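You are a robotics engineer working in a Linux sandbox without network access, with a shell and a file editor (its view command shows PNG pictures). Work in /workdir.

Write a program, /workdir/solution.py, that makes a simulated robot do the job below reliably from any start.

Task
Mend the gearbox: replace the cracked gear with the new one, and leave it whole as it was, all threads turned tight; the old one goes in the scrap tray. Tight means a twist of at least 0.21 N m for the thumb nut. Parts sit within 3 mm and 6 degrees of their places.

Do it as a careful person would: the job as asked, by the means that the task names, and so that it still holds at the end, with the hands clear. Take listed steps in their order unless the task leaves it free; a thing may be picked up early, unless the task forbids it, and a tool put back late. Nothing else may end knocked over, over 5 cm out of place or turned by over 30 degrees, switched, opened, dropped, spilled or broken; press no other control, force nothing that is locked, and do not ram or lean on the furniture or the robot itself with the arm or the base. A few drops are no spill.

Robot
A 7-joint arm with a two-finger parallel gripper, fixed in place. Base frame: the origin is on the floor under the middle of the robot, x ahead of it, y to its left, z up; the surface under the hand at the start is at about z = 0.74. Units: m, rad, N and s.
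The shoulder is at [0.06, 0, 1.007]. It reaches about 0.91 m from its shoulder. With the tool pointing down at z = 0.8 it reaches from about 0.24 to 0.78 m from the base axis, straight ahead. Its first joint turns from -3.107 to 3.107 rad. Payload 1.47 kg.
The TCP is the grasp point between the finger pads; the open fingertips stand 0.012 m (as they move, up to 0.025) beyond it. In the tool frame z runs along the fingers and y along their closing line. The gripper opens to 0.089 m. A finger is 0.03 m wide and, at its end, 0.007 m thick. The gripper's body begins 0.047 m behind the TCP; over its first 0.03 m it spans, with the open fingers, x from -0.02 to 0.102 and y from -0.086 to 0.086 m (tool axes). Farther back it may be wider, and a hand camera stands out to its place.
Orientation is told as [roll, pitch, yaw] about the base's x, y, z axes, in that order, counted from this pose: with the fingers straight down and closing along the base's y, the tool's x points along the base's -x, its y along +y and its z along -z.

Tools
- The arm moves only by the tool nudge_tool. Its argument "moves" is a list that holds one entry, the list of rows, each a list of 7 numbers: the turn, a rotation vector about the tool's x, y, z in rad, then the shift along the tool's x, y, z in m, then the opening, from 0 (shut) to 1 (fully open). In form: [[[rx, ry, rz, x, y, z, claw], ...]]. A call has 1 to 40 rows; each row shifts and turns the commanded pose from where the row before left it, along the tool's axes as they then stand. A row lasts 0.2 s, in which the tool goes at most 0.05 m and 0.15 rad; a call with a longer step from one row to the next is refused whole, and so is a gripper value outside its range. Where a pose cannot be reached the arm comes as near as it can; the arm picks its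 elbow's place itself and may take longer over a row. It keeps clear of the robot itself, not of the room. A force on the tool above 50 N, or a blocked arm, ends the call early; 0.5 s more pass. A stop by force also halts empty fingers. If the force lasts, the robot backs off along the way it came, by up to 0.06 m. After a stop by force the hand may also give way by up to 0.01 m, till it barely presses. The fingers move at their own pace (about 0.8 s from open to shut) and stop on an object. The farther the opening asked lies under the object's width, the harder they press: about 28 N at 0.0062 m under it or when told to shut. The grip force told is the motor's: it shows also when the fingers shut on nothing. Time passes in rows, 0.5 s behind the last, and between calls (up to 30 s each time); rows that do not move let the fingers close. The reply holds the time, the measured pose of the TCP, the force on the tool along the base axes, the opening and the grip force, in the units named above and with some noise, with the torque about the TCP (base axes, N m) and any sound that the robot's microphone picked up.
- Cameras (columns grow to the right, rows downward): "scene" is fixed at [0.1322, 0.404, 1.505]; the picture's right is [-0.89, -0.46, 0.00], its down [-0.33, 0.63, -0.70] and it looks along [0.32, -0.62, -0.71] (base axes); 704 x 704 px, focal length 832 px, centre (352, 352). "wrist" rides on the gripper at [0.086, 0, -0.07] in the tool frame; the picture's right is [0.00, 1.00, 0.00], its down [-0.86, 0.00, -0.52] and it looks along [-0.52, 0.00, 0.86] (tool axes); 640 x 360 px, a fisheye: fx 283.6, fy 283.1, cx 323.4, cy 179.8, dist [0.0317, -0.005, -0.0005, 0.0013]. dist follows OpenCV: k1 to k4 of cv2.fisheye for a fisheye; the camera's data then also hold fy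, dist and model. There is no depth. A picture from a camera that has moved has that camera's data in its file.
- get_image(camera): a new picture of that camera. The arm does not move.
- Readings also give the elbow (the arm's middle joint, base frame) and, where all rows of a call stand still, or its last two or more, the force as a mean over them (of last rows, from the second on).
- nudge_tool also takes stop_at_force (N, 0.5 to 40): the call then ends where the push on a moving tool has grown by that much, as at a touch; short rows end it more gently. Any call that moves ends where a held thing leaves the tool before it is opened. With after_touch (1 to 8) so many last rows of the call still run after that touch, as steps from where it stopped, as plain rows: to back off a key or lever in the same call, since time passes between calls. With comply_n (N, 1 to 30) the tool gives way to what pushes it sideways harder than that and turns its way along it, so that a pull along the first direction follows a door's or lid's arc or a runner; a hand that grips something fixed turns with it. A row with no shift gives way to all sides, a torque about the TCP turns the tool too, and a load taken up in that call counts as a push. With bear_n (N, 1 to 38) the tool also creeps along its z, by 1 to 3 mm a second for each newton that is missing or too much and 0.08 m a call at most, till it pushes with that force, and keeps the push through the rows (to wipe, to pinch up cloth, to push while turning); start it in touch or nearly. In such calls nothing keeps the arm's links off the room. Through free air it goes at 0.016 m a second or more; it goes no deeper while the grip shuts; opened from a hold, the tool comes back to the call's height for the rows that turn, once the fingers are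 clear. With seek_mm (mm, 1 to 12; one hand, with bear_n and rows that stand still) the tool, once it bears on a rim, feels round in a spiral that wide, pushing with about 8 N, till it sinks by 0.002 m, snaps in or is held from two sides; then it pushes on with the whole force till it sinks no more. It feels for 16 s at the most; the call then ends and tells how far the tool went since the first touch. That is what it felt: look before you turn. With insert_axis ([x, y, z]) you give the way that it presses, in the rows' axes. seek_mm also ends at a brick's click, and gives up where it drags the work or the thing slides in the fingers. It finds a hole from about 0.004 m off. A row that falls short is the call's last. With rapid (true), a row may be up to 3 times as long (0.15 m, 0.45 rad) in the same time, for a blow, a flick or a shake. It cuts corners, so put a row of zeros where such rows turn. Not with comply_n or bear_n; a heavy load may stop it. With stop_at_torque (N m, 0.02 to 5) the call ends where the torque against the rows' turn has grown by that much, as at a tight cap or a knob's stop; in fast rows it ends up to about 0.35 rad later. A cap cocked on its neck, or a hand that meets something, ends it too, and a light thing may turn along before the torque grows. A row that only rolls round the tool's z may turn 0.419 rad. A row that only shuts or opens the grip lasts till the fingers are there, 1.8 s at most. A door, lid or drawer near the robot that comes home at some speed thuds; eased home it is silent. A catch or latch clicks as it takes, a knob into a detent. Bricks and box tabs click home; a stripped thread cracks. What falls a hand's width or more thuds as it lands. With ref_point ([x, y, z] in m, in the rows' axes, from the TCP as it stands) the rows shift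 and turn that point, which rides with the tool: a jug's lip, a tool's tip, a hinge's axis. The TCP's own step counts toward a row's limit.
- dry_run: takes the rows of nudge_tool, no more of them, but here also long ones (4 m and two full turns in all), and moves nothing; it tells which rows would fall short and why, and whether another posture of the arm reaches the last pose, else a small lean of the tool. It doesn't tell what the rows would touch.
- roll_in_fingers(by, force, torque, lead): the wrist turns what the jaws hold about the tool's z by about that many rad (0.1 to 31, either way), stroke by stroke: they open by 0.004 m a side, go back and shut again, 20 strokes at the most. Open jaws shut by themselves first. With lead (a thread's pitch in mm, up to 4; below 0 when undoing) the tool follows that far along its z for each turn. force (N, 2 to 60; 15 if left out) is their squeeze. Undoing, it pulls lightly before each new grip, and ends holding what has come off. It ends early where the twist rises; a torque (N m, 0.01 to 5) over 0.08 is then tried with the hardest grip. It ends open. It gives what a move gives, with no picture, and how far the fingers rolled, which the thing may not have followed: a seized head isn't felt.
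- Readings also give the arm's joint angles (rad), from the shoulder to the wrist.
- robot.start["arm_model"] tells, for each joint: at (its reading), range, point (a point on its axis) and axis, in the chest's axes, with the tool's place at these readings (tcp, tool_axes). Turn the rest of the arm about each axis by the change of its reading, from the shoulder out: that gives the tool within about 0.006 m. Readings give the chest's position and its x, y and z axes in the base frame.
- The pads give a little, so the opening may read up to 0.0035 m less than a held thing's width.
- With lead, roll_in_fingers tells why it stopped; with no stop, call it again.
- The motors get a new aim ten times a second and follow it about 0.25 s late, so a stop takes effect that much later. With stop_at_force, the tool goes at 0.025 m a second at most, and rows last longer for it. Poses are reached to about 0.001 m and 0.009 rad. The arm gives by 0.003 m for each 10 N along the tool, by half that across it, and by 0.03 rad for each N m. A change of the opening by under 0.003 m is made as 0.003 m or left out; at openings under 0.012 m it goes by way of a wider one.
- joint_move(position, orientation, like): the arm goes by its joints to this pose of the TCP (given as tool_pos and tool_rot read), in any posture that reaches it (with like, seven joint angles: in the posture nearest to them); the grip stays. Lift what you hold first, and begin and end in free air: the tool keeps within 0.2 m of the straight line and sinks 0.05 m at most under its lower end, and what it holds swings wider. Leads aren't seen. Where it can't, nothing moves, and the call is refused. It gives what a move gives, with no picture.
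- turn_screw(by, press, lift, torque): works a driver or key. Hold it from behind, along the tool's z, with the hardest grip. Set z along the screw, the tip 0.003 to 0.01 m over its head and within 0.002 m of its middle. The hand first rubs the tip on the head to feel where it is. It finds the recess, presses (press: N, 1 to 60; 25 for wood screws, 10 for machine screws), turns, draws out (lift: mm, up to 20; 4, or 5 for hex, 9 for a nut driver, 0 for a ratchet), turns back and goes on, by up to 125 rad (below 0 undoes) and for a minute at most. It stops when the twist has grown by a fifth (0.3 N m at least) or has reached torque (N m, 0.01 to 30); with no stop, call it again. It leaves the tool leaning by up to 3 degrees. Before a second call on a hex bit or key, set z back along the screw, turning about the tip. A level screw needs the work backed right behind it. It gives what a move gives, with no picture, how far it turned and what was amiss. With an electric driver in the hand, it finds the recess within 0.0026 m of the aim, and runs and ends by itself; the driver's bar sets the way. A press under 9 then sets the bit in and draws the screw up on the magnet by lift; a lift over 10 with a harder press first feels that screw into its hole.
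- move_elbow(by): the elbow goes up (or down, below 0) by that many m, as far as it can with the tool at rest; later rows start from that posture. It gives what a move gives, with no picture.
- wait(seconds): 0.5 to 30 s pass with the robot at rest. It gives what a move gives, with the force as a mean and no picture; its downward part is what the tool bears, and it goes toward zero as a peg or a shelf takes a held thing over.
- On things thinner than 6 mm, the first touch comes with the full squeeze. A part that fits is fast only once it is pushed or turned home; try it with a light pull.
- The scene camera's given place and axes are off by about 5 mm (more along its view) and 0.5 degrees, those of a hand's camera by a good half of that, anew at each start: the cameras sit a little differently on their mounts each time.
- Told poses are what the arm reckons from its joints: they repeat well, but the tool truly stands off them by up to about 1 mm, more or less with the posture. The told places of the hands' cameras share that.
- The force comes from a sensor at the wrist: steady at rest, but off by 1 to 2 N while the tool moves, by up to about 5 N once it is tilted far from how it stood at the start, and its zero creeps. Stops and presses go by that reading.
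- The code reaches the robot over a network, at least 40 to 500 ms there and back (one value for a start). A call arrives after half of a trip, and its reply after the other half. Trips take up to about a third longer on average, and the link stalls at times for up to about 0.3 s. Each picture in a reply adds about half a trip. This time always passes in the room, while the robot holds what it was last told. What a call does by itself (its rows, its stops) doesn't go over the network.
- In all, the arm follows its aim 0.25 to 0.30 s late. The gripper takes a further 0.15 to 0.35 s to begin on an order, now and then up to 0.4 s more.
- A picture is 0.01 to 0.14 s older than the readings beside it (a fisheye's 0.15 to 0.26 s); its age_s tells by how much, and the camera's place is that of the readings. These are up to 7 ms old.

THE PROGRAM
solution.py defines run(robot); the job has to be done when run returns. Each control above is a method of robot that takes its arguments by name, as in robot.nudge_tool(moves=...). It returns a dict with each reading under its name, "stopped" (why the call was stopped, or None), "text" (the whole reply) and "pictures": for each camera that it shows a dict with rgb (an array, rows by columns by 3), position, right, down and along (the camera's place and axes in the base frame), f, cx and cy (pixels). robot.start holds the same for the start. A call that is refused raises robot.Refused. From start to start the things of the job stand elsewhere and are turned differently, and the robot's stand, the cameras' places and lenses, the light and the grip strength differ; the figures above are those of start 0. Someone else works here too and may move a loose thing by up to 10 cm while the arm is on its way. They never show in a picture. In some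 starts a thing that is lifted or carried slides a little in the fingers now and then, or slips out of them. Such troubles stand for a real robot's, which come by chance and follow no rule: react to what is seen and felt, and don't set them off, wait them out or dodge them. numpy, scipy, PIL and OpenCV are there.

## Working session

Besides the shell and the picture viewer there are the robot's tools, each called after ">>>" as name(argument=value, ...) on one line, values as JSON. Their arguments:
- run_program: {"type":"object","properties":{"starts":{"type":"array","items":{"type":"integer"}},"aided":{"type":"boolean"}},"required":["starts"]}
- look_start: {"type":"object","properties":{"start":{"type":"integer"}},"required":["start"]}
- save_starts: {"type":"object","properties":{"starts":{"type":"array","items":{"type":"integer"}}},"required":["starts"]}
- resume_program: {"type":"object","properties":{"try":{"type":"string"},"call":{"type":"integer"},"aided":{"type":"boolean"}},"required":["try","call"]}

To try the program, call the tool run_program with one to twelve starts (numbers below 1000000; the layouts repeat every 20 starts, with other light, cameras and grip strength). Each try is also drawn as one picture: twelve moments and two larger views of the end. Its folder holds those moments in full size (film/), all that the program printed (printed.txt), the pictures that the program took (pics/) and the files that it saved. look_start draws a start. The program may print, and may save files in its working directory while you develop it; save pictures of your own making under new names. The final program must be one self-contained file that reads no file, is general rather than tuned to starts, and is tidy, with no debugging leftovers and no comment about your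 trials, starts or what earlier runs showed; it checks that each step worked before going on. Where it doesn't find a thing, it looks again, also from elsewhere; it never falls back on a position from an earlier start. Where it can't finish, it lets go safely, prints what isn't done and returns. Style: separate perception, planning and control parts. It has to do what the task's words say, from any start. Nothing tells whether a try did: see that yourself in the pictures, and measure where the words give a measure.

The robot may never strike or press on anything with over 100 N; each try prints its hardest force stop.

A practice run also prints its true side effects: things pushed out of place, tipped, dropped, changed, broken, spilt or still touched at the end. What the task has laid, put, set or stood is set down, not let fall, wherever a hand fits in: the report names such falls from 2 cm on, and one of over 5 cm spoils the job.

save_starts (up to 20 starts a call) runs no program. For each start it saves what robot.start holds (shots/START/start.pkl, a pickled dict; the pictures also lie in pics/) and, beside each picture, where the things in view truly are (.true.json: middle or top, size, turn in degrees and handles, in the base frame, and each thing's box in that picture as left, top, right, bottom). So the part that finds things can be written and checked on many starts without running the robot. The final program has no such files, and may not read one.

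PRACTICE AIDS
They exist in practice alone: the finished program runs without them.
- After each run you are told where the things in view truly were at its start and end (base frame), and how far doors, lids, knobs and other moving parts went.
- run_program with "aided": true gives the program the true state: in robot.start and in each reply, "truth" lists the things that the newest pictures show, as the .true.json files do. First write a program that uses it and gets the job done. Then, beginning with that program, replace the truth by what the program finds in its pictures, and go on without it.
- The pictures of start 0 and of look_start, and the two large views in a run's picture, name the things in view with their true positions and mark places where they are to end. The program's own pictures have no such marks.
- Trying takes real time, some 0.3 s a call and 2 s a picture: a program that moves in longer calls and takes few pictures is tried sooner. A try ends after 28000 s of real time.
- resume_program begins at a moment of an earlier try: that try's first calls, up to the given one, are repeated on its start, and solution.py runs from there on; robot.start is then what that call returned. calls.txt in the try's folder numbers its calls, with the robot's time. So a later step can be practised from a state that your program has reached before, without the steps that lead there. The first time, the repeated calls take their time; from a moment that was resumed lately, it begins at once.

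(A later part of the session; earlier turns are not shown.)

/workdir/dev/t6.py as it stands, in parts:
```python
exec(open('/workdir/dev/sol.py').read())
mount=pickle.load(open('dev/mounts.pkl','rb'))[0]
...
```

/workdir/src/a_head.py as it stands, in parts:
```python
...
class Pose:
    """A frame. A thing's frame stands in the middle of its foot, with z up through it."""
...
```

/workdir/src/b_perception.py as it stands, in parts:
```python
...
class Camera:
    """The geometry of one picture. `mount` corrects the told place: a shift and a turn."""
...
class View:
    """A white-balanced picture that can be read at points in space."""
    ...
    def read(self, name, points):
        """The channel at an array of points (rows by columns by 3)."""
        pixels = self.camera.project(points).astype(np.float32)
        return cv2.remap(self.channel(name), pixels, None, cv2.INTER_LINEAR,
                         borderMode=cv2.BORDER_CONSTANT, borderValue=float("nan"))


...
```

```bash
cd /workdir && cat src/e_job.py
```

```text
# ======================================================================================
# The job
# ======================================================================================

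TIGHT = 0.33                # N m, with a margin over what is asked
TRIES = 5


class Job:
    def __init__(self, robot):
        self.arm = Arm(robot)
        self.eyes = Eyes(robot, self.arm)
        self.nuts = [Part("nut at the green gear", NUT, -STUD_STATION, mounted=True),
                     Part("nut at the new gear", NUT, STUD_STATION, mounted=True)]
        self.cover = Part("cover", COVER, 0.0, mounted=True)
        self.green = Part("green gear", GREEN, -SHAFT_PITCH, mounted=True)
        self.blue = Part("blue gear", BLUE, 0.0, mounted=True)
        self.cracked = Part("cracked gear", CRACKED, SHAFT_PITCH, mounted=True)
        self.new = Part("new gear", NEW, SHAFT_PITCH)
        self.tray = Part("scrap tray", TRAY)
        self.parts = [*self.nuts, self.cover, self.green, self.blue, self.cracked, self.new, self.tray]
        self.table = NOMINAL_TABLE
        self.layout = None
        self.held = None            # the part in the hand
        self.in_hand = None         # its pose in the tool frame

    def steps(self):
        """The whole job: what each step is called, its method, and the part it is about."""
        return ([("survey the table", self.survey, None)]
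                + [(f"take off the {p.name}", self.lay_aside, p) for p in (*self.nuts, self.cover, self.green, self.blue)]
                + [("put the cracked gear in the tray", self.scrap, self.cracked)]
                + [(f"fit the {p.name}", self.fit_gear, p) for p in (self.new, self.blue, self.green)]
                + [("fit the cover", self.fit_cover, self.cover)]
                + [(f"screw on the {p.name}", self.fit_nut, p) for p in self.nuts])

    def run(self):
        steps = self.steps()
        for number, (name, method, part) in enumerate(steps):
            if not self.attempt(name, method, part):
                print("Not done:", "; ".join(step[0] for step in steps[number:]))
                break
        else:
            print("The gearbox is mended.")
        self.arm.rise_to(self.table + 0.25)

    def attempt(self, name, method, part):
        for _ in range(TRIES):
            try:
                method(part)
                return True
            except Trouble as trouble:
                print(f"Trouble at '{name}': {trouble}")
                self.recover()
        return False

    def recover(self):
        """Get the hand empty and up."""
        part = self.held
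        if part is not None and self.arm.held_width is not None:
            try:
                self.park(part)
                return
            except Trouble as trouble:
                print(f"Trouble in laying down the {part.name}: {trouble}")
        if part is not None:
            part.pose = Pose.upright([*self.arm.tool.pos[:2], self.table], part.pose.yaw)
        self.held = None
        self.arm.set_opening(max(self.arm.opening, open_width(NUT)))
        self.arm.rise_to(self.travel_height())

    # ------------------------------------------------------------ getting about

    def travel_height(self):
        below = FINGERTIP if self.held is None else self.held.kind.grip_height
        return self.table + HEADROOM + below

    def hover(self, place, yaw, z=None):
        """Go over a place, by way of the height at which nothing is in the way."""
        self.arm.rise_to(self.travel_height())
        self.arm.move([place[0], place[1], self.travel_height() if z is None else z], yaw)

    def box_yaw(self, place):
        """The yaw at which the fingers close across the box, the nearer way round."""
        choices = [self.layout.box.yaw, self.layout.box.yaw + np.pi]
        return min(choices, key=lambda yaw: (not self.arm.can_face(place, yaw), abs(wrap(yaw - self.arm.yaw))))

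    def overview(self, place, yaw):
        """A picture from high up, with the place near its middle."""
        self.arm.rise_to(self.table + 0.2)
        pos = np.array([place[0], place[1], self.table + 0.31]) + 0.06 * hand_axes(yaw)[:, 0]
        pos[:2] *= np.clip(np.linalg.norm(pos[:2]), 0.32, 0.62) / np.linalg.norm(pos[:2])
        self.arm.rise_to(pos[2])
        self.arm.move(pos, yaw)
        return self.eyes.wrist()

    # ------------------------------------------------------------ the survey

    def survey(self, _):
        box, views = self.find_box()
        box = self.calibrate_on_nuts(box, views)
        views = [view.remounted(self.eyes.mount) for view in views]
        for part in (self.new, self.tray):
            found = [pose for view in views for pose in find_all(view, part.kind, self.table, box.pos, 0.42)]
            part.pose = found[0] if found else self.search(part, box.pos)
        self.layout = Layout(box, TableMap(views, box), self.parts)
        for part in self.parts:
            if part.mounted:
                part.pose = self.layout.seat(part)
        for part in (self.cover, self.green, self.blue, *self.nuts):
            self.layout.choose_spot(part)

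    def find_box(self):
        """The gearbox's rough frame, and pictures of the table round it from three sides."""
        for view in self.first_looks():
            guess = find_gearbox(view, self.table)
            if guess is None:
                continue
            turns = (1.4, 0.0, -1.4) if self.arm.wrist < 0 else (-1.4, 0.0, 1.4)
            views = [self.overview(guess.pos, bearing(guess.pos) + np.pi + 1.4 * turn) for turn in turns]
            boxes = [box for box in (find_gearbox(view, self.table) for view in views)
                     if box is not None and flat_distance(box.pos, guess.pos) < 0.05]
            if boxes:
                return Pose(np.mean([box.pos for box in boxes], 0), boxes[0].axes), views
        raise Trouble("the gearbox is nowhere to be seen")

    def first_looks(self):
        yield self.eyes.scene()
        yield self.eyes.wrist()
        for way in (0.0, 0.7, -0.7):
            yield self.overview(0.5 * turn_about(Z, way)[:, 0], way + 1.0)

    def calibrate_on_nuts(self, box, views):
        """Look at both nuts from all round and touch one; this fixes the box and the camera."""
        studs = box.place([[nut.station, 0, 0] for nut in self.nuts])[:, :2]
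        views = list(views)
        for stud, over in ((1, 0.085), (0, 0.05)):
            place = [*studs[stud], self.table + NUT.seat + NUT.height + over]
            sense = 1 if self.arm.wrist > 0 else -1
            for wrist in (2.1 * sense, 0.0, -2.1 * sense):
                self.arm.move(place, self.arm.yaw + self.arm.wrist_at(place, self.arm.yaw) - wrist)
                views.append(self.eyes.wrist())
            self.arm.rise_to(self.travel_height())
        studs = self.solve_mount(views, studs, (0.016, 0.004))
        self.feel_height(studs[0])
        studs = self.solve_mount(views, studs, (0.008, 0.002))
        way = studs[1] - studs[0]
        return Pose.upright([*studs.mean(0), self.table], np.arctan2(way[1], way[0]))

    def solve_mount(self, views, studs, slacks):
        for slack in slacks:
            sightings = []
            for view in (view.remounted(self.eyes.mount) for view in views):
                for number, stud in enumerate(studs):
                    nut = measure(view, NUT, Pose.upright([*stud, self.table + NUT.seat]), slack)
                    if nut is not None:
                        sightings.append((view.picture, number, view.camera.project(nut.place(NUT.height * Z))))
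            if min(sum(s[1] == number for s in sightings) for number in (0, 1)) < 3:
                raise Trouble("the nuts do not show well enough")
            mount, studs, error = calibrate(sightings, studs, self.table + NUT.seat + NUT.height)
            self.eyes.mount = mount
        if error > 1.0:
            raise Trouble("the pictures of the nuts do not agree")
        return studs

    def feel_height(self, stud):
        """Touch a nut's top with the shut fingers; the table lies a known way under it."""
        touch = self.table + NUT.seat + NUT.height + FINGERTIP
        self.arm.set_opening(0.0)
        self.arm.move([*stud, touch + 0.018])
        for force, step in ((4.0, 0.002), (2.5, 0.001)):
            if not self.arm.feel_down(self.arm.height - 0.034, -np.inf, force, step):
                raise Trouble("the fingers found no nut to touch")
            felt = self.arm.height
            self.arm.slide(0.004)
        self.table += felt - touch
        self.arm.rise_to(self.travel_height())

    # ------------------------------------------------------------ finding loose things

    def spot(self, view, part, near, reach):
        """The part's pose on the table if this picture shows it, leaving out its twin."""
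        twins = [p for p in self.parts if p is not part and p.kind is part.kind and p.pose is not None]
        for pose in find_all(view, part.kind, self.table, near, reach):
            if all(flat_distance(pose.pos, twin.pose.pos) > 0.015 for twin in twins):
                if part.pose is not None and abs(wrap(pose.yaw - part.pose.yaw)) > np.pi / 2:
                    pose = Pose.upright(pose.pos, pose.yaw + np.pi)
                return pose
        return None

    def search(self, part, near):
        """Look for a part from above and from several sides."""
        for shift, side in (((0, 0), 1), ((0, 0), -1), ((0, 0.2), 1), ((0, -0.2), -1), ((-0.1, 0), 0)):
            place = np.array(near[:2]) + turn_about(Z, bearing(near))[:2, :2] @ shift
            view = self.overview(place, bearing(place) + np.pi + 1.6 * side)
            pose = self.spot(view, part, near, 0.45)
            if pose is not None:
                return pose
        raise Trouble(f"the {part.name} is nowhere to be seen")

    def sight(self, part):
        """Bring the part's pose up to date. True if it still stands where it was thought to."""
        view, before = self.eyes.wrist(), part.pose
        part.pose = (measure(view, part.kind, before, 0.005) or self.spot(view, part, before.pos, 0.16)
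                     or self.search(part, before.pos))
        return (flat_distance(part.pose.pos, before.pos) < 0.006 and abs(wrap(part.pose.yaw - before.yaw)) < 0.1
                and flat_distance(self.arm.tool.pos, view.tool.pos) + abs(self.arm.height - view.tool.pos[2]) < 0.003)

    # ------------------------------------------------------------ taking and laying down

    def close_on(self, part):
        """Sink round a part from just above it, and grip it."""
        arm, kind = self.arm, part.kind
        z = part.pose.pos[2] + kind.grip_height
        if arm.feel_down(z, z + 0.002, 6.0, 0.004) and arm.height > z + 0.002:
            raise Trouble(f"the fingers met something on the way to the {part.name}")
        if abs(arm.height - z) > 0.0006:
            arm.slide(z - arm.height)
        arm.grip(kind.width)
        self.held, part.mounted = part, False
        offset = arm.tool.local(part.pose.pos) * [1, 0, 1]
        flipped = abs(wrap(part.pose.yaw - arm.yaw)) > np.pi / 2
        self.in_hand = Pose(offset, hand_axes(0.0).T @ turn_about(Z, np.pi * flipped))

    def come_over(self, part, yaw):
        """Bring the open fingers just above a part."""
        kind = part.kind
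        z = part.pose.pos[2] + kind.height + FINGERTIP + 0.008
        if part.mounted:
            z = max(z, self.table + SHAFT_TOP + FINGERTIP + 0.004)
        if self.arm.feel_down(z, z + 0.003, 6.0, 0.005) and self.arm.height > z + 0.003:
            raise Trouble(f"the hand met something above the {part.name}")
        self.arm.align(part.pose.pos, yaw=yaw if kind is COVER else None)

    def pick_up(self, part):
        """Take a part from the table, following it if it has been moved."""
        arm = self.arm
        arm.set_opening(open_width(part.kind))
        for _ in range(6):
            liked = part.pose.yaw if part.kind is COVER else self.layout.box.yaw
            yaw = self.layout.hand_yaw(part, part.pose, arm.can_face, liked)
            self.hover(part.pose.pos, yaw)
            if not self.sight(part):
                continue
            self.come_over(part, part.pose.yaw + np.pi * np.round(wrap(yaw - part.pose.yaw) / np.pi))
            if not self.sight(part):
                continue
            square = part.pose.yaw + np.pi * np.round(wrap(yaw - part.pose.yaw) / np.pi)
            arm.align(part.pose.pos, yaw=square if part.kind is COVER else None)
            self.close_on(part)
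            self.layout.spots.pop(part, None)
            arm.rise_to(self.travel_height())
            return
        raise Trouble(f"the {part.name} could not be pinned down")

    def take_off(self, part):
        """Lift a gear or the cover off the box."""
        arm = self.arm
        arm.set_opening(open_width(part.kind))
        yaw = self.box_yaw(part.pose.pos)
        self.hover(part.pose.pos, yaw)
        if part.kind is not COVER and not self.is_seated(part):
            raise Trouble(f"the {part.name} does not show on its shaft")
        self.come_over(part, yaw)
        self.close_on(part)
        top = self.table + (STUD_TOP if part.kind is COVER else SHAFT_TOP) + part.kind.grip_height + 0.004
        for _ in range(3):
            if not arm.slide(top - arm.height, 0.005, stop_at_force=10):
                arm.rise_to(self.travel_height())
                return
        self.held, part.mounted = None, True
        raise Trouble(f"the {part.name} sticks")

    def set_down(self, part, floor):
        """Lower what is held till it stands. False if it meets something higher than the floor."""
        arm = self.arm
        z = floor + self.in_hand.pos[2]
        if not arm.feel_down(z + 0.012, z + 0.012, 5.0, 0.005):
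            arm.feel_down(z - 0.008, z + 0.002, 3.0)
        return arm.height < z + 0.004

    def let_go(self, part):
        part.pose = Pose.upright(self.arm.tool.place(self.in_hand.pos), self.arm.tool.compose(self.in_hand).yaw)
        self.held = None
        self.arm.set_opening(open_width(part.kind))
        self.arm.slide(0.025, 0.01)
        self.arm.rise_to(self.travel_height())

    def park(self, part):
        """Lay the held part on a bare spot."""
        arm, layout = self.arm, self.layout
        for _ in range(4):
            spot = layout.spots.get(part) or layout.choose_spot(part)
            self.hover(spot.pos, layout.hand_yaw(part, spot, arm.can_face, arm.yaw))
            if self.set_down(part, self.table):
                self.let_go(part)
                part.pose = Pose.upright([*part.pose.pos[:2], self.table], part.pose.yaw)
                del layout.spots[part]
                return
            layout.rule_out(layout.spots.pop(part), part.kind)
        raise Trouble(f"no bare spot was found for the {part.name}")

    def lay_aside(self, part):
        if part.mounted:
            self.unscrew(part) if part.kind is NUT else self.take_off(part)
            self.park(part)
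        self.sight(part)

    def scrap(self, gear):
        arm, tray = self.arm, self.tray
        self.take_off(gear) if gear.mounted else self.pick_up(gear)
        for _ in range(4):
            yaw = self.layout.hand_yaw(gear, Pose(tray.pose.pos + TRAY_FLOOR * Z), arm.can_face, arm.yaw)
            self.hover(tray.pose.pos - 0.04 * hand_axes(yaw)[:, 0], yaw, self.travel_height() + 0.03)
            if not self.sight(tray):
                continue
            self.hover(tray.pose.pos, yaw)
            if self.set_down(gear, self.table + TRAY_FLOOR):
                break
        else:
            raise Trouble("the tray could not be pinned down")
        self.let_go(gear)
        self.hover(arm.tool.pos, yaw, self.table + 0.19)
        self.sight(tray)
        if distance_to(TRAY, tray.pose, gear.pose.pos) > -CRACKED.radius + 0.005:
            gear.pose = Pose.upright([*gear.pose.pos[:2], self.table])
            raise Trouble("the cracked gear is not in the tray")

    # ------------------------------------------------------------ putting together

    def is_seated(self, part):
        """Whether a picture shows a gear or a nut fully down in its place."""
        seat = self.layout.seat(part)
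        pose, scores = fit_pose(self.eyes.wrist(), patterns_of(part.kind)[:1], seat, [0.012 * Z])
        return scores[0] > 0.5 and abs(pose.pos[2] - seat.pos[2]) < 0.003

    def check_hold(self, part):
        """Measure where the part sits between the fingers; trouble if it has slid."""
        view = self.eyes.wrist()
        patterns = patterns_of(part.kind)[:1] if part.kind is NUT else patterns_of(part.kind)
        pose, scores = fit_pose(view, patterns, view.tool.compose(self.in_hand), [0.006 * view.tool.axes[:, 0]])
        seen = view.tool.relative(pose)
        if scores[0] < 0.5 or abs(seen.pos[0] - self.in_hand.pos[0]) > 0.0015:
            raise Trouble(f"the {part.name} has slid in the fingers")
        self.in_hand = Pose((seen.pos + self.in_hand.pos) / 2, self.in_hand.axes)

    def offer(self, part, yaw, over):
        """Hold the part exactly over its seat, with its foot just above the given height."""
        seat = self.layout.seat(part)
        self.hover(seat.pos, yaw)
        self.arm.move([*seat.pos[:2], self.table + over + 0.006 + self.in_hand.pos[2]])
        self.check_hold(part)
        self.arm.align(seat.pos, self.in_hand.pos, yaw if part.kind is COVER else None)
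        return seat.pos[2] + self.in_hand.pos[2]

    def leave_mounted(self, part):
        self.let_go(part)
        part.mounted, part.pose = True, self.layout.seat(part)

    def fit_gear(self, gear):
        arm = self.arm
        self.take_off(gear) if gear.mounted else self.pick_up(gear)
        home = self.offer(gear, self.box_yaw(self.layout.seat(gear).pos), SHAFT_TOP)
        on_shaft = self.table + SHAFT_TOP + self.in_hand.pos[2]
        for _ in range(10):
            arm.feel_down(home - 0.004, home + 0.002)
            if arm.height < home + 0.002:
                break
            if arm.height > on_shaft - 0.004:
                self.check_hold(gear)
                arm.feel_for_hole()
            else:
                arm.slide(0.003)
                arm.roll(0.3 * 2 * np.pi / TEETH)
        else:
            raise Trouble(f"the {gear.name} does not go home")
        self.leave_mounted(gear)
        if not self.is_seated(gear):
            raise Trouble(f"the {gear.name} does not show in its place")

    def fit_cover(self, cover):
        arm = self.arm
        self.pick_up(cover)
        yaw = self.layout.box.yaw + np.pi * (self.in_hand.axes[0, 0] > 0)
        home = self.offer(cover, yaw, STUD_TOP)
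        seat = self.layout.seat(cover)
        for along in (0, 0.0012, -0.0012, 0.0024, -0.0024):
            arm.align(seat.place(along * X), self.in_hand.pos, yaw)
            arm.feel_down(home - 0.004, home + 0.002)
            if arm.height < home + 0.002:
                self.leave_mounted(cover)
                return
            arm.slide(0.003)
        raise Trouble("the cover does not go home")

    # ------------------------------------------------------------ the threads

    def comes_away(self, unloaded):
        """Pull lightly on the held nut. If the thread still holds it, ease off again."""
        self.arm.slide(0.0025, rest=3)
        if self.arm.lift_force < unloaded - 3.0:
            self.arm.slide(-0.0025)
            return False
        return not self.arm.slide(0.008, 0.002, stop_at_force=8)

    def rewind(self, nut, wrist, z):
        """Open round the nut and turn the hand back for the next stroke."""
        arm = self.arm
        self.held = None
        arm.set_opening(open_width(NUT))
        arm.roll(wrist - arm.wrist, sink=arm.height - z, rest=2)
        arm.align(self.layout.seat(nut).pos, FINGERTIP / 2 * Z)

    def unscrew(self, nut):
        arm, seat = self.arm, self.layout.seat(nut)
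        arm.set_opening(open_width(NUT))
        self.hover(seat.pos, None)
        arm.roll(WRIST_LIMIT - arm.wrist, rest=2)
        unloaded, risen = arm.lift_force, nut.pose.pos[2] - seat.pos[2]
        self.come_over(nut, None)
        for _ in range(12):
            self.close_on(nut)
            self.held, nut.mounted = None, True
            turn = WRIST_LIMIT + arm.wrist
            arm.roll(-turn, sink=-turn * THREAD_PITCH / (2 * np.pi))
            risen = min(risen + turn * THREAD_PITCH / (2 * np.pi), 0.0085)
            nut.pose = Pose(seat.pos + risen * Z, seat.axes)
            if risen > 0.005 and self.comes_away(unloaded):
                self.held, nut.mounted = nut, False
                arm.rise_to(self.travel_height())
                return
            self.rewind(nut, WRIST_LIMIT, seat.pos[2] + risen + NUT.grip_height)
        raise Trouble(f"the {nut.name} does not come off")

    def start_thread(self, nut):
        """Set the nut on its stud and turn it till the thread holds it."""
        arm = self.arm
        self.pick_up(nut)
        self.hover(self.layout.seat(nut).pos, None)
        for _ in range(3):
            arm.roll(-WRIST_LIMIT - arm.wrist, rest=2)
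            unloaded = arm.lift_force
            home = self.offer(nut, None, STUD_TOP)
            arm.feel_down(home + 0.003, home + 0.009)
            if arm.height > home + 0.0105:
                arm.feel_for_hole()
            arm.roll(WRIST_LIMIT - arm.wrist, pace=0.3, bear_n=4, stop_at_torque=0.15)
            risen = arm.height - home
            if not self.comes_away(unloaded):
                self.held, nut.mounted = None, True
                nut.pose = Pose(self.layout.seat(nut).pos + risen * Z)
                return
        raise Trouble(f"the thread of the {nut.name} does not catch")

    def fit_nut(self, nut):
        arm, seat = self.arm, self.layout.seat(nut)
        if nut.mounted:
            arm.set_opening(open_width(NUT))
            self.hover(seat.pos, None)
            self.come_over(nut, None)
        else:
            self.start_thread(nut)
        risen = nut.pose.pos[2] - seat.pos[2]
        for _ in range(12):
            self.rewind(nut, -WRIST_LIMIT, seat.pos[2] + risen + NUT.grip_height)
            arm.grip(NUT.width)
            before, turn = arm.wrist, WRIST_LIMIT - arm.wrist
            stopped = arm.roll(turn, sink=turn * THREAD_PITCH / (2 * np.pi),
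                               pace=0.4 if risen > 0.0025 else 0.25, stop_at_torque=0.12)
            risen = max(risen - (arm.wrist - before) * THREAD_PITCH / (2 * np.pi), 0.0)
            nut.pose = Pose(seat.pos + risen * Z)
            if stopped:
                break
        self.rewind(nut, -0.5, seat.pos[2] + NUT.grip_height)
        tight = any(arm.tighten(TIGHT) for _ in range(4))
        arm.set_opening(open_width(NUT))
        arm.slide(0.02, 0.01)
        self.hover(seat.pos, None)
        if not tight or not self.is_seated(nut):
            raise Trouble(f"the {nut.name} is not down tight")
        nut.pose = seat


def run(robot):
    Job(robot).run()
```

View /workdir/start0/pics/000_scene.png

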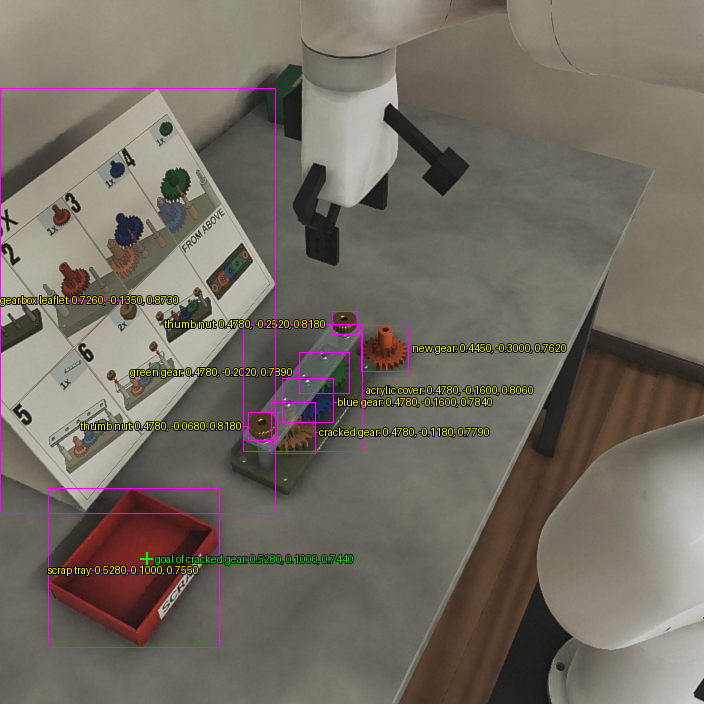

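```bash
cd /workdir && ls runs | tail; ls runs/011_start1; cat runs/011_start1/printed.txt | cut -c1-200; cat dev/sol.py; nproc; free -g
```

```text
010_start10
010_start15
010_start16
010_start2
010_start4
010_start5
010_start8
011_start0
011_start1
011_start5
calls.txt
film
film.png
log.pkl
pics
printed.txt
solution.py
trace.txt
Trouble at 'fit the blue gear': it slipped out of the fingers
Trouble at 'fit the blue gear': it slipped out of the fingers
Trouble at 'fit the cover': the cover has slid in the fingers
Trouble at 'fit the cover': the cover has slid in the fingers
Trouble at 'fit the cover': the cover has slid in the fingers
Trouble at 'fit the cover': the cover has slid in the fingers
Trouble at 'fit the cover': it slipped out of the fingers
Not done: fit the cover; screw on the nut at the green gear; screw on the nut at the new gear
clock 797.2 calls 487 pics 52
import sys,glob,pickle,json,time
exec(''.join(open(f).read() for f in sorted(glob.glob('/workdir/src/[a-e]_*.py'))))
np.set_printoptions(precision=2,suppress=True,linewidth=200)
def things(tr,name):
    T=tr['things'] if isinstance(tr,dict) else tr
    return [t for t in T if t['name']==name and 'centre' in t]
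def log(r): return pickle.load(open(f'/workdir/runs/{r}/log.pkl','rb'))
def tool_of(pos,rot): return Pose(np.array(pos,float),Rotation.from_euler('xyz',rot).as_matrix()@np.diag([-1.,1,-1]))
def view_of(e,mount=np.zeros(6)):
    return View(e['pic'],mount,tool_of(e['pos'],e['rot']),e['w']) if e['cam']=='wrist' else View(e['pic'])
def foot(t): return np.array([*t['centre'][:2],t['foot_top_z'][0]])
2
               total        used        free      shared  buff/cache   available
Mem:               3           0           3           0           0           3
Swap:              0           0           0
```

```bash
cd /workdir && cat > dev/sol.py <<'EOF'
import sys,glob,pickle,json,time
exec(''.join(open(f).read() for f in sorted(glob.glob('/workdir/src/[a-e]_*.py'))))
np.set_printoptions(precision=2,suppress=True,linewidth=200)
def things(tr,name):
    T=tr['things'] if isinstance(tr,dict) else tr
    return [t for t in T if t['name']==name and 'centre' in t]
def log(r):
    L=pickle.load(open(f'/workdir/runs/{r}/log.pkl','rb'))
    return L
def rgb_of(e):
    a=e['pic']['rgb']
    return cv2.imdecode(a,1) if a.ndim<3 else a
def tool_of(pos,rot): return Pose(np.array(pos,float),Rotation.from_euler('xyz',rot).as_matrix()@np.diag([-1.,1,-1]))
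def view_of(e,mount=None):
    p={**e['pic'],'rgb':rgb_of(e)}
    if e['cam']!='wrist': return View(p)
    tool=tool_of(e['pos'],e['rot'])
    if e.get('tic') is not None: p['position']=tool.pos-Camera(p).pose.axes@e['tic']
    if mount is None: mount=e['mount'] if e.get('mount') is not None else np.zeros(6)
    return View(p,mount,tool,e['w'])
def foot(t): return np.array([*t['centre'][:2],t['foot_top_z'][0]])
def sheet(ims,path,cols=2,scale=1.0):
    ims=[cv2.resize(i,None,fx=scale,fy=scale,interpolation=cv2.INTER_CUBIC) for i in ims]
    h=max(i.shape[0] for i in ims); w=max(i.shape[1] for i in ims)
    rows=(len(ims)+cols-1)//cols; out=np.zeros((rows*h,cols*w,3),np.uint8)
    for k,i in enumerate(ims): out[k//cols*h:k//cols*h+i.shape[0],k%cols*w:k%cols*w+i.shape[1]]=i
    cv2.imwrite(path,out[...,::-1])
EOF
cat > dev/pics.py <<'EOF'
exec(open('/workdir/dev/sol.py').read())
# usage: pics.py run:idx,idx run:idx ...
ims=[]
for a in sys.argv[1:]:
    r,ii=a.split(':'); L=log(r)
    for i in ii.split(','):
        im=rgb_of(L[int(i)]).copy()
        if im.shape[0]>400: im=cv2.resize(im,(360,360),interpolation=cv2.INTER_AREA)
        cv2.putText(im,f'{r}:{i}',(4,14),0,0.5,(255,255,0),1); ims.append(im)
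sheet(ims,'/tmp/p.png',2)
EOF
python - <<'EOF'
exec(open('/workdir/dev/sol.py').read())
for r in ('011_start0','011_start1','011_start5'):
    L=log(r); print(r,[(i,e['held']) for i,e in enumerate(L) if e['held']])
EOF
grep -n "check_hold" -A3 runs/011_start1/trace.txt | cut -c1-260 | head -70
```

```text
011_start0 [(18, 'cracked gear'), (19, 'cracked gear'), (23, 'new gear'), (27, 'blue gear'), (31, 'green gear'), (35, 'cover'), (38, 'nut at the green gear'), (42, 'nut at the new gear')]
011_start1 [(18, 'cracked gear'), (22, 'new gear'), (23, 'new gear'), (32, 'blue gear'), (36, 'green gear'), (40, 'cover'), (43, 'cover'), (46, 'cover'), (49, 'cover')]
011_start5 [(18, 'cracked gear'), (19, 'cracked gear'), (23, 'new gear'), (27, 'blue gear'), (31, 'green gear'), (35, 'cover'), (38, 'nut at the green gear'), (42, 'nut at the new gear')]
530:      > check_hold(new gear)
531-        #273 PIC 22 wrist TRUE new gear [-1.1  0.2 30.9] tilt 1
532-        . fit_pose(P([421.9, 325.4, 814.0] -0.786 t0.3), [[0.0042, -0.0042, 0.0]]) -> [P([422.0, 325.4, 814.0] -0.786 t0.3), [0.7780, 0.7469]]
533-    < offer 0.8103
--
536:    > check_hold(new gear)
537-      #276 PIC 23 wrist TRUE new gear [ 0.3  0.4 31.1] tilt 1
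538-      . fit_pose(P([422.2, 325.6, 806.2] -0.786 t0.3), [[0.0042, -0.0042, 0.0]]) -> [P([422.2, 325.6, 806.2] -0.786 t0.3), [0.7792, 0.7380]]
539-    #277 3r {'bear_n': 5, 'seek_mm': 5} t484 p[422.4, 325.1, 810.4] r[0.002, -0.002, 2.356] F[-0.63, -0.51, 0.69] Tz0.01 w0.0177 q7 1.54 stopped in row 3: it sank and bears again, or is held from two sides; the commanded pose is now the measured o ['the to
--
635:      > check_hold(blue gear)
636-        #326 PIC 32 wrist TRUE blue gear [-1.3 -0.  30.5] tilt 0
637-        . fit_pose(P([451.4, 295.5, 814.5] 2.349 t0.2), [[0.0042, -0.0043, 0.0]]) -> [P([452.0, 294.9, 814.5] 2.349 t0.2), [0.7490, 0.7528]]
638-      #327 2r  t552 p[451.8, 295.6, 861.4] r[0.005, 0.003, 2.349] F[-0.1, -0.4, -0.5] Tz0.01 w0.0173 q7 1.47  
--
683:      > check_hold(green gear)
684-        #353 PIC 36 wrist TRUE green gear [-1.   0.4 25. ] tilt 0
685-        . fit_pose(P([480.4, 266.1, 814.1] 2.358 t0.3), [[0.0043, -0.0042, 0.0]]) -> [P([480.5, 266.0, 814.1] 2.358 t0.3), [0.7879, 0.7656]]
686-      #354 2r  t592 p[481.0, 265.7, 851.3] r[0.0, 0.005, 2.358] F[-0.2, -0.6, -0.4] Tz0.01 w0.0173 q7 1.38  
--
731:      > check_hold(cover)
732-        #380 PIC 40 wrist TRUE acrylic cover [-1.2  0.2 22.1] tilt 0
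733-        . fit_pose(P([450.9, 295.3, 828.2] 2.356 t0.3), [[0.0042, -0.0042, 0.0]]) -> [P([451.0, 295.3, 828.2] 2.356 t0.3), [0.4722, 0.0895, 0.9164, 0.6091, 0.2945, 0.7970]]
734-        !! Trouble('the cover has slid in the fingers')
--
781:      > check_hold(cover)
782-        #408 PIC 43 wrist TRUE acrylic cover [ 0.3  0.  22.3] tilt 1
783-        . fit_pose(P([451.1, 294.9, 828.6] 2.356 t0.2), [[0.0042, -0.0042, 0.0]]) -> [P([451.4, 294.6, 828.6] 2.356 t0.2), [0.4731, -0.0134, 0.9219, 0.6081, 0.2441, 0.7898]]
784-        !! Trouble('the cover has slid in the fingers')
--
831:      > check_hold(cover)
832-        #436 PIC 46 wrist TRUE acrylic cover [ 0.8  0.2 21.9] tilt 1
833-        . fit_pose(P([451.7, 295.5, 827.9] 2.355 t0.3), [[0.0042, -0.0042, -0.0]]) -> [P([452.1, 295.1, 827.9] 2.355 t0.3), [0.4920, 0.0590, 0.8873, 0.5457, 0.3776, 0.6930]]
834-        !! Trouble('the cover has slid in the fingers')
--
876:      > check_hold(cover)
877-        #459 PIC 49 wrist TRUE acrylic cover [-0.1 -0.2 21.8] tilt 0
878-        . fit_pose(P([451.4, 294.3, 828.4] 2.355 t0.3), [[0.0042, -0.0042, 0.0]]) -> [P([452.0, 293.7, 828.4] 2.355 t0.3), [0.4793, -0.0181, 0.9289, 0.6652, 0.2176, 0.7712]]
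879-        !! Trouble('the cover has slid in the fingers')
```

```bash
cd /workdir && python dev/pics.py 011_start1:40,22,36 011_start0:35,38,18
```

```text
(no output)
```

View /tmp/p.png

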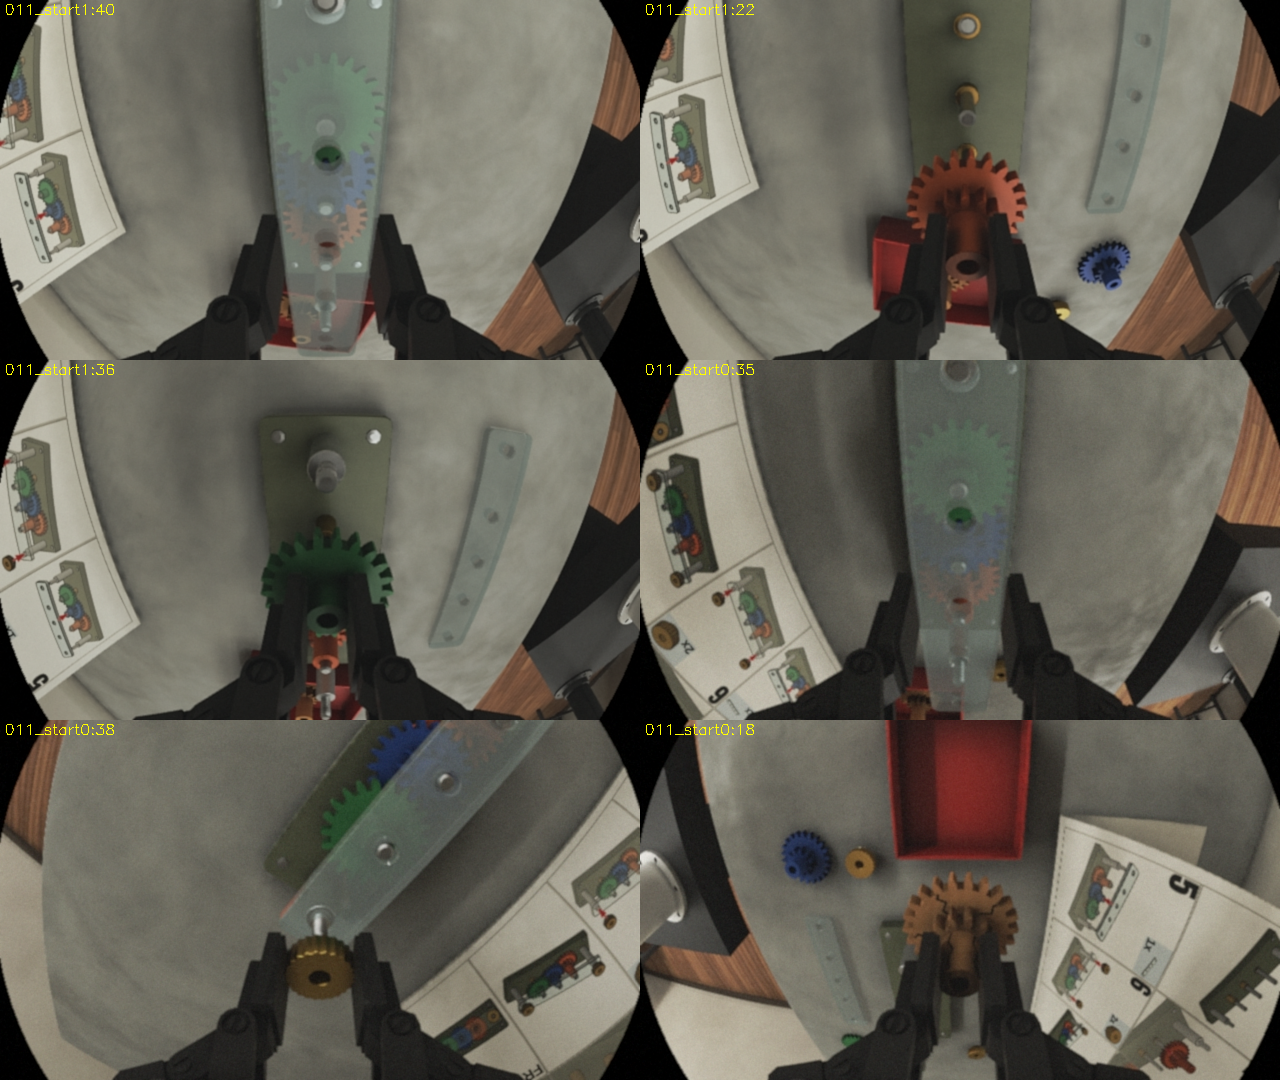

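```bash
cd /workdir && sed -n 505,560p runs/011_start1/trace.txt | cut -c1-230
```

```text
      #257 9r  t453 p[537.5, 357.9, 866.5] r[0.005, -0.002, 2.354] F[-0.2, -0.4, -0.2] Tz0.01 w0.0325 q7 1.45  
      > sight(new gear)
        #258 PIC 20 wrist
        . fit_pose(P([537.6, 358.2, 740.4] 0.000 t0.0), [[0.005, 0.0, 0.0], [0.0, 0.005, 0.0]], []) -> [P([536.7, 358.6, 740.4] 0.000 t0.0), [0.8345, 0.9588]]
      < sight True
      > come_over(new gear, 3.1416)
        #259 10r {'stop_at_force': 6.0} t456 p[537.3, 357.9, 816.4] r[0.005, -0.002, 2.356] F[-0.3, -0.2, -0.2] Tz0.0 w0.0325 q7 1.45  
        #260 2r  t457 p[536.2, 358.8, 816.9] r[0.005, -0.002, 2.356] F[-0.1, -0.2, -0.2] Tz0.01 w0.0325 q7 1.45  
        #261 2r  t459 p[536.3, 358.7, 816.8] r[0.005, -0.002, 2.356] F[-0.2, -0.3, -0.1] Tz0.01 w0.0325 q7 1.45  
      > sight(new gear)
        #262 PIC 21 wrist
        . fit_pose(P([536.7, 358.6, 740.4] 0.000 t0.0), [[0.005, 0.0, 0.0], [0.0, 0.005, 0.0]], []) -> [P([536.6, 358.4, 740.4] 0.000 t0.0), [0.8816, 0.9591]]
      < sight True
      #263 2r  t460 p[537.4, 357.8, 816.7] r[0.005, -0.002, 2.356] F[-0.2, -0.3, -0.2] Tz0.0 w0.0325 q7 1.45  
      #264 2r  t461 p[536.2, 358.9, 816.8] r[0.005, -0.002, 2.356] F[-0.2, -0.3, -0.2] Tz0.01 w0.0325 q7 1.45  
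      #265 2r  t462 p[536.2, 358.9, 816.8] r[0.005, -0.002, 2.356] F[-0.1, -0.4, -0.2] Tz0.01 w0.0325 q7 1.45  
      #266 2r  t464 p[537.2, 357.6, 816.5] r[0.005, -0.002, 2.356] F[-0.2, -0.2, -0.2] Tz0.0 w0.0325 q7 1.45  
      #267 2r  t465 p[536.4, 358.6, 816.5] r[0.005, -0.002, 2.356] F[-0.2, -0.1, -0.4] Tz0.01 w0.0325 q7 1.45  
      > close_on(new gear)
        #268 6r {'stop_at_force': 6.0} t467 p[536.9, 358.5, 793.1] r[0.005, -0.002, 2.356] F[-0.3, -0.2, -0.1] Tz0.01 w0.0325 q7 1.45  
        #269 1r  t468 p[537.0, 358.5, 793.3] r[0.005, -0.002, 2.356] F[-0.25, -0.38, -0.18] Tz0.01 w0.0181 q7 1.45  
      #270 5r  t470 p[536.0, 358.2, 895.0] r[0.002, -0.002, 2.356] F[-0.2, -0.2, -1.0] Tz-0.01 w0.0181 q7 1.44  
    > offer(new gear, 2.3544, 0.0680)
      #271 6r  t472 p[421.7, 325.0, 894.5] r[0.002, -0.002, 2.356] F[-0.2, -0.4, -0.8] Tz0.0 w0.0181 q7 1.52  
      #272 3r  t473 p[421.7, 325.3, 866.9] r[-0.005, 0.003, 2.356] F[-0.3, -0.3, -0.7] Tz0.0 w0.0181 q7 1.54  
      > check_hold(new gear)
        #273 PIC 22 wrist TRUE new gear [-1.1  0.2 30.9] tilt 1
        . fit_pose(P([421.9, 325.4, 814.0] -0.786 t0.3), [[0.0042, -0.0042, 0.0]]) -> [P([422.0, 325.4, 814.0] -0.786 t0.3), [0.7780, 0.7469]]
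    < offer 0.8103
    #274 31r {'stop_at_force': 4.0} t476 p[422.0, 325.5, 859.2] r[-0.004, 0.003, 2.356] F[-0.5, -0.5, -0.2] Tz0.01 w0.0181 q7 1.54 stopped in row 7: the force on the tool changed by as much as was asked; the commanded pose now lie
    #275 27r {'stop_at_force': 4.0} t477 p[421.9, 325.5, 859.1] r[-0.005, 0.003, 2.356] F[-0.5, -0.3, -0.5] Tz0.0 w0.0181 q7 1.54 stopped in row 3: the force on the tool changed by as much as was asked; the commanded pose now lies
    > check_hold(new gear)
      #276 PIC 23 wrist TRUE new gear [ 0.3  0.4 31.1] tilt 1
      . fit_pose(P([422.2, 325.6, 806.2] -0.786 t0.3), [[0.0042, -0.0042, 0.0]]) -> [P([422.2, 325.6, 806.2] -0.786 t0.3), [0.7792, 0.7380]]
    #277 3r {'bear_n': 5, 'seek_mm': 5} t484 p[422.4, 325.1, 810.4] r[0.002, -0.002, 2.356] F[-0.63, -0.51, 0.69] Tz0.01 w0.0177 q7 1.54 stopped in row 3: it sank and bears again, or is held from two sides; the commanded pose is n
    #278 3r {'stop_at_force': 4.0} t486 p[422.4, 325.2, 810.4] r[0.0, -0.002, 2.356] F[-0.3, -0.4, 0.1] Tz0.01 w0.0177 q7 1.54 stopped in row 3: the force on the tool changed by as much as was asked; the commanded pose now lies on
    > leave_mounted(new gear)
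      > let_go(new gear)
        #279 1r  t487 p[422.5, 325.2, 810.4] r[0.0, -0.002, 2.356] F[-0.27, -0.38, -0.06] Tz0.01 w0.0329 q7 1.54  
        #280 3r  t488 p[422.3, 324.9, 835.0] r[0.0, -0.002, 2.356] F[-0.2, -0.4, -0.1] Tz0.0 w0.0329 q7 1.53  
        #281 3r  t490 p[422.3, 325.4, 867.2] r[0.0, -0.002, 2.356] F[-0.4, -0.3, -0.2] Tz0.01 w0.0329 q7 1.53  
    > is_seated(new gear)
      #282 PIC 24 wrist
      . fit_pose(P([421.7, 325.2, 757.4] 2.354 t0.0), [[0.0, 0.0, 0.012]]) -> [P([421.7, 325.2, 757.4] 2.354 t0.0), [0.7829]]
    < is_seated True
< attempt True
> attempt(fit the blue gear, method, blue gear)
  > fit_gear(blue gear)
    > pick_up(blue gear)
      #283 1r  t491 p[422.3, 325.3, 866.9] r[0.0, -0.002, 2.356] F[-0.28, -0.31, -0.22] Tz0.0 w0.0329 q7 1.53  
      #284 9r  t494 p[225.8, 314.1, 866.9] r[0.0, -0.002, 2.358] F[-0.2, -0.3, -0.1] Tz0.0 w0.0329 q7 1.80  
      > sight(blue gear)
        #285 PIC 25 wrist
        . fit_pose(P([225.6, 314.7, 740.4] 2.359 t0.0), [[0.005, 0.0, 0.0], [0.0, 0.005, 0.0]], []) -> [P([225.6, 315.0, 740.4] 2.359 t0.0), [0.9302, 0.9784]]
      < sight True
      > come_over(blue gear, 2.3586)
```

```bash
cd /workdir && grep -n "rewind" -A8 runs/011_start0/trace.txt | cut -c1-170 | head -60
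```

```text
167:      > rewind(nut at the green gear, 2.8000, 0.8399)
168-        #45 1r  t70 p[478.2, -251.6, 840.1] r[-0.002, -0.002, -0.893] F[0.1, -0.03, -0.17] Tz0.01 w0.0436 q7 -2.61  
169-        #46 16r  t74 p[478.5, -251.5, 839.7] r[-0.004, -0.002, -0.019] F[0.28, -0.1, -0.28] Tz0.0 w0.0436 q7 2.62  
170-        #47 2r  t75 p[477.1, -252.2, 839.7] r[-0.004, -0.004, -0.019] F[0.0, -0.1, -0.4] Tz0.0 w0.0436 q7 2.61  
171-        #48 2r  t76 p[478.5, -251.6, 839.9] r[-0.003, -0.003, -0.017] F[0.3, 0.0, -0.3] Tz0.0 w0.0436 q7 2.62  
172-        #49 2r  t78 p[477.8, -250.4, 840.0] r[-0.003, -0.001, -0.017] F[0.2, -0.3, 0.0] Tz0.0 w0.0436 q7 2.62  
173-        #50 2r  t79 p[478.4, -251.7, 839.9] r[-0.004, -0.004, -0.019] F[0.0, 0.0, -0.3] Tz0.0 w0.0436 q7 2.62  
174-        #51 2r  t80 p[478.4, -251.6, 839.9] r[-0.004, -0.004, -0.018] F[0.1, -0.1, -0.3] Tz0.0 w0.0436 q7 2.62  
175-      > close_on(nut at the green gear)
--
179:      > rewind(nut at the green gear, 2.8000, 0.8410)
180-        #55 1r  t88 p[478.2, -251.7, 841.1] r[0.004, -0.005, -0.881] F[0.15, -0.51, -0.65] Tz0.0 w0.0436 q7 -2.63  
181-        #56 16r  t92 p[478.3, -250.9, 841.4] r[0.0, -0.002, -0.035] F[0.07, -0.41, -0.13] Tz0.0 w0.0436 q7 2.62  
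182-        #57 2r  t93 p[477.4, -251.5, 841.2] r[0.0, -0.002, -0.033] F[0.2, -0.4, -0.2] Tz0.0 w0.0436 q7 2.62  
183-        #58 2r  t94 p[478.6, -251.9, 841.2] r[0.0, -0.002, -0.033] F[0.1, -0.3, -0.3] Tz-0.01 w0.0436 q7 2.62  
184-        #59 2r  t96 p[478.3, -250.7, 841.3] r[0.0, -0.002, -0.033] F[-0.1, 0.0, 0.1] Tz0.0 w0.0436 q7 2.62  
185-        #60 2r  t97 p[477.2, -251.4, 841.3] r[0.0, -0.002, -0.033] F[-0.3, -0.5, -0.2] Tz0.0 w0.0436 q7 2.62  
186-        #61 2r  t98 p[478.1, -252.3, 841.6] r[0.0, -0.002, -0.033] F[0.0, -0.1, -0.3] Tz0.0 w0.0436 q7 2.62  
187-      > close_on(nut at the green gear)
--
192:      > rewind(nut at the green gear, 2.8000, 0.8421)
193-        #66 1r  t107 p[477.9, -251.9, 841.5] r[0.002, -0.002, -0.902] F[0.28, -0.31, -0.11] Tz-0.01 w0.0440 q7 -2.62  
194-        #67 16r  t111 p[478.0, -252.0, 841.4] r[0.002, -0.002, -0.042] F[0.11, -0.22, -0.13] Tz0.0 w0.0440 q7 2.63  
195-        #68 2r  t112 p[478.0, -252.0, 841.4] r[0.002, -0.002, -0.042] F[-0.1, -0.2, -0.2] Tz0.0 w0.0440 q7 2.63  
196-        #69 2r  t113 p[478.6, -250.4, 841.6] r[0.002, -0.002, -0.042] F[-0.1, -0.3, 0.0] Tz0.0 w0.0440 q7 2.63  
197-        #70 2r  t115 p[478.0, -252.0, 841.3] r[0.002, -0.002, -0.042] F[0.0, 0.0, -0.2] Tz-0.01 w0.0440 q7 2.63  
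198-        #71 2r  t116 p[477.6, -250.9, 841.4] r[0.002, -0.002, -0.042] F[0.0, -0.2, -0.1] Tz-0.01 w0.0440 q7 2.63  
199-        #72 2r  t117 p[478.4, -252.0, 841.4] r[0.002, -0.002, -0.042] F[0.1, -0.4, 0.0] Tz0.0 w0.0440 q7 2.63  
200-      > close_on(nut at the green gear)
--
204:      > rewind(nut at the green gear, 2.8000, 0.8431)
205-        #76 1r  t124 p[478.1, -251.9, 843.5] r[0.004, 0.0, -0.897] F[0.28, -0.25, -0.08] Tz-0.01 w0.0440 q7 -2.63  
206-        #77 16r  t128 p[478.4, -251.3, 844.0] r[0.0, -0.004, -0.037] F[0.17, -0.12, -0.24] Tz0.0 w0.0440 q7 2.62  
207-        #78 2r  t130 p[478.4, -251.4, 844.0] r[0.0, -0.004, -0.037] F[0.1, -0.2, -0.1] Tz0.0 w0.0440 q7 2.62  
208-        #79 2r  t131 p[477.4, -251.6, 843.7] r[0.0, -0.004, -0.037] F[-0.2, 0.0, -0.4] Tz0.0 w0.0440 q7 2.62  
209-        #80 2r  t132 p[478.6, -251.0, 843.6] r[0.0, -0.004, -0.037] F[-0.1, 0.0, 0.0] Tz0.0 w0.0440 q7 2.62  
210-        #81 2r  t133 p[477.5, -251.6, 843.7] r[0.0, -0.004, -0.037] F[0.3, -0.1, -0.1] Tz0.0 w0.0440 q7 2.62  
211-        #82 2r  t134 p[477.6, -251.6, 843.8] r[0.0, -0.004, -0.037] F[0.1, -0.1, -0.1] Tz0.0 w0.0440 q7 2.62  
212-      > close_on(nut at the green gear)
--
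220:      > rewind(nut at the green gear, 2.8000, 0.8442)
221-        #88 1r  t146 p[478.4, -251.9, 844.2] r[0.0, -0.002, -0.894] F[0.27, -0.2, -0.29] Tz-0.01 w0.0444 q7 -2.64  
222-        #89 16r  t150 p[478.5, -251.6, 844.4] r[-0.002, -0.003, -0.061] F[0.14, -0.21, -0.02] Tz0.0 w0.0444 q7 2.64  
223-        #90 2r  t151 p[478.5, -251.5, 844.3] r[-0.002, -0.004, -0.059] F[0.3, 0.0, 0.0] Tz0.0 w0.0444 q7 2.64  
224-        #91 2r  t152 p[477.2, -251.1, 844.1] r[-0.002, -0.004, -0.059] F[0.3, -0.4, 0.0] Tz-0.01 w0.0444 q7 2.64  
225-        #92 2r  t153 p[478.5, -251.7, 844.3] r[-0.002, -0.004, -0.059] F[0.0, -0.1, 0.0] Tz-0.01 w0.0444 q7 2.64  
226-        #93 2r  t154 p[476.8, -251.1, 844.0] r[-0.002, -0.004, -0.059] F[0.3, -0.1, -0.2] Tz-0.01 w0.0440 q7 2.64  
227-        #94 2r  t156 p[478.5, -251.4, 844.3] r[-0.002, -0.004, -0.059] F[0.3, 0.2, -0.3] Tz0.0 w0.0444 q7 2.64  
228-      > close_on(nut at the green gear)
--
236:      > rewind(nut at the green gear, 2.8000, 0.8453)
237-        #100 1r  t166 p[478.4, -251.0, 846.1] r[0.0, -0.005, -0.904] F[-0.24, -0.09, -1.12] Tz-0.01 w0.0440 q7 -2.63  
238-        #101 16r  t170 p[478.7, -251.8, 844.0] r[0.002, -0.002, -0.052] F[0.13, 0.03, -0.24] Tz0.0 w0.0440 q7 2.62  
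239-        #102 2r  t172 p[478.2, -250.9, 844.0] r[0.002, -0.002, -0.052] F[0.2, -0.1, -0.2] Tz0.0 w0.0440 q7 2.62  
240-        #103 2r  t173 p[477.3, -251.2, 844.0] r[0.002, -0.002, -0.052] F[0.0, -0.1, 0.0] Tz0.0 w0.0440 q7 2.62  
241-        #104 2r  t174 p[478.9, -251.8, 844.1] r[0.002, -0.002, -0.052] F[0.1, 0.0, 0.0] Tz0.0 w0.0440 q7 2.62  
242-        #105 2r  t175 p[477.5, -251.2, 844.2] r[0.002, -0.002, -0.052] F[0.2, 0.1, -0.2] Tz0.0 w0.0440 q7 2.62  
243-        #106 2r  t176 p[477.5, -251.2, 844.3] r[0.002, -0.002, -0.052] F[0.1, 0.0, -0.1] Tz0.01 w0.0440 q7 2.62  
244-      > close_on(nut at the green gear)
--
```

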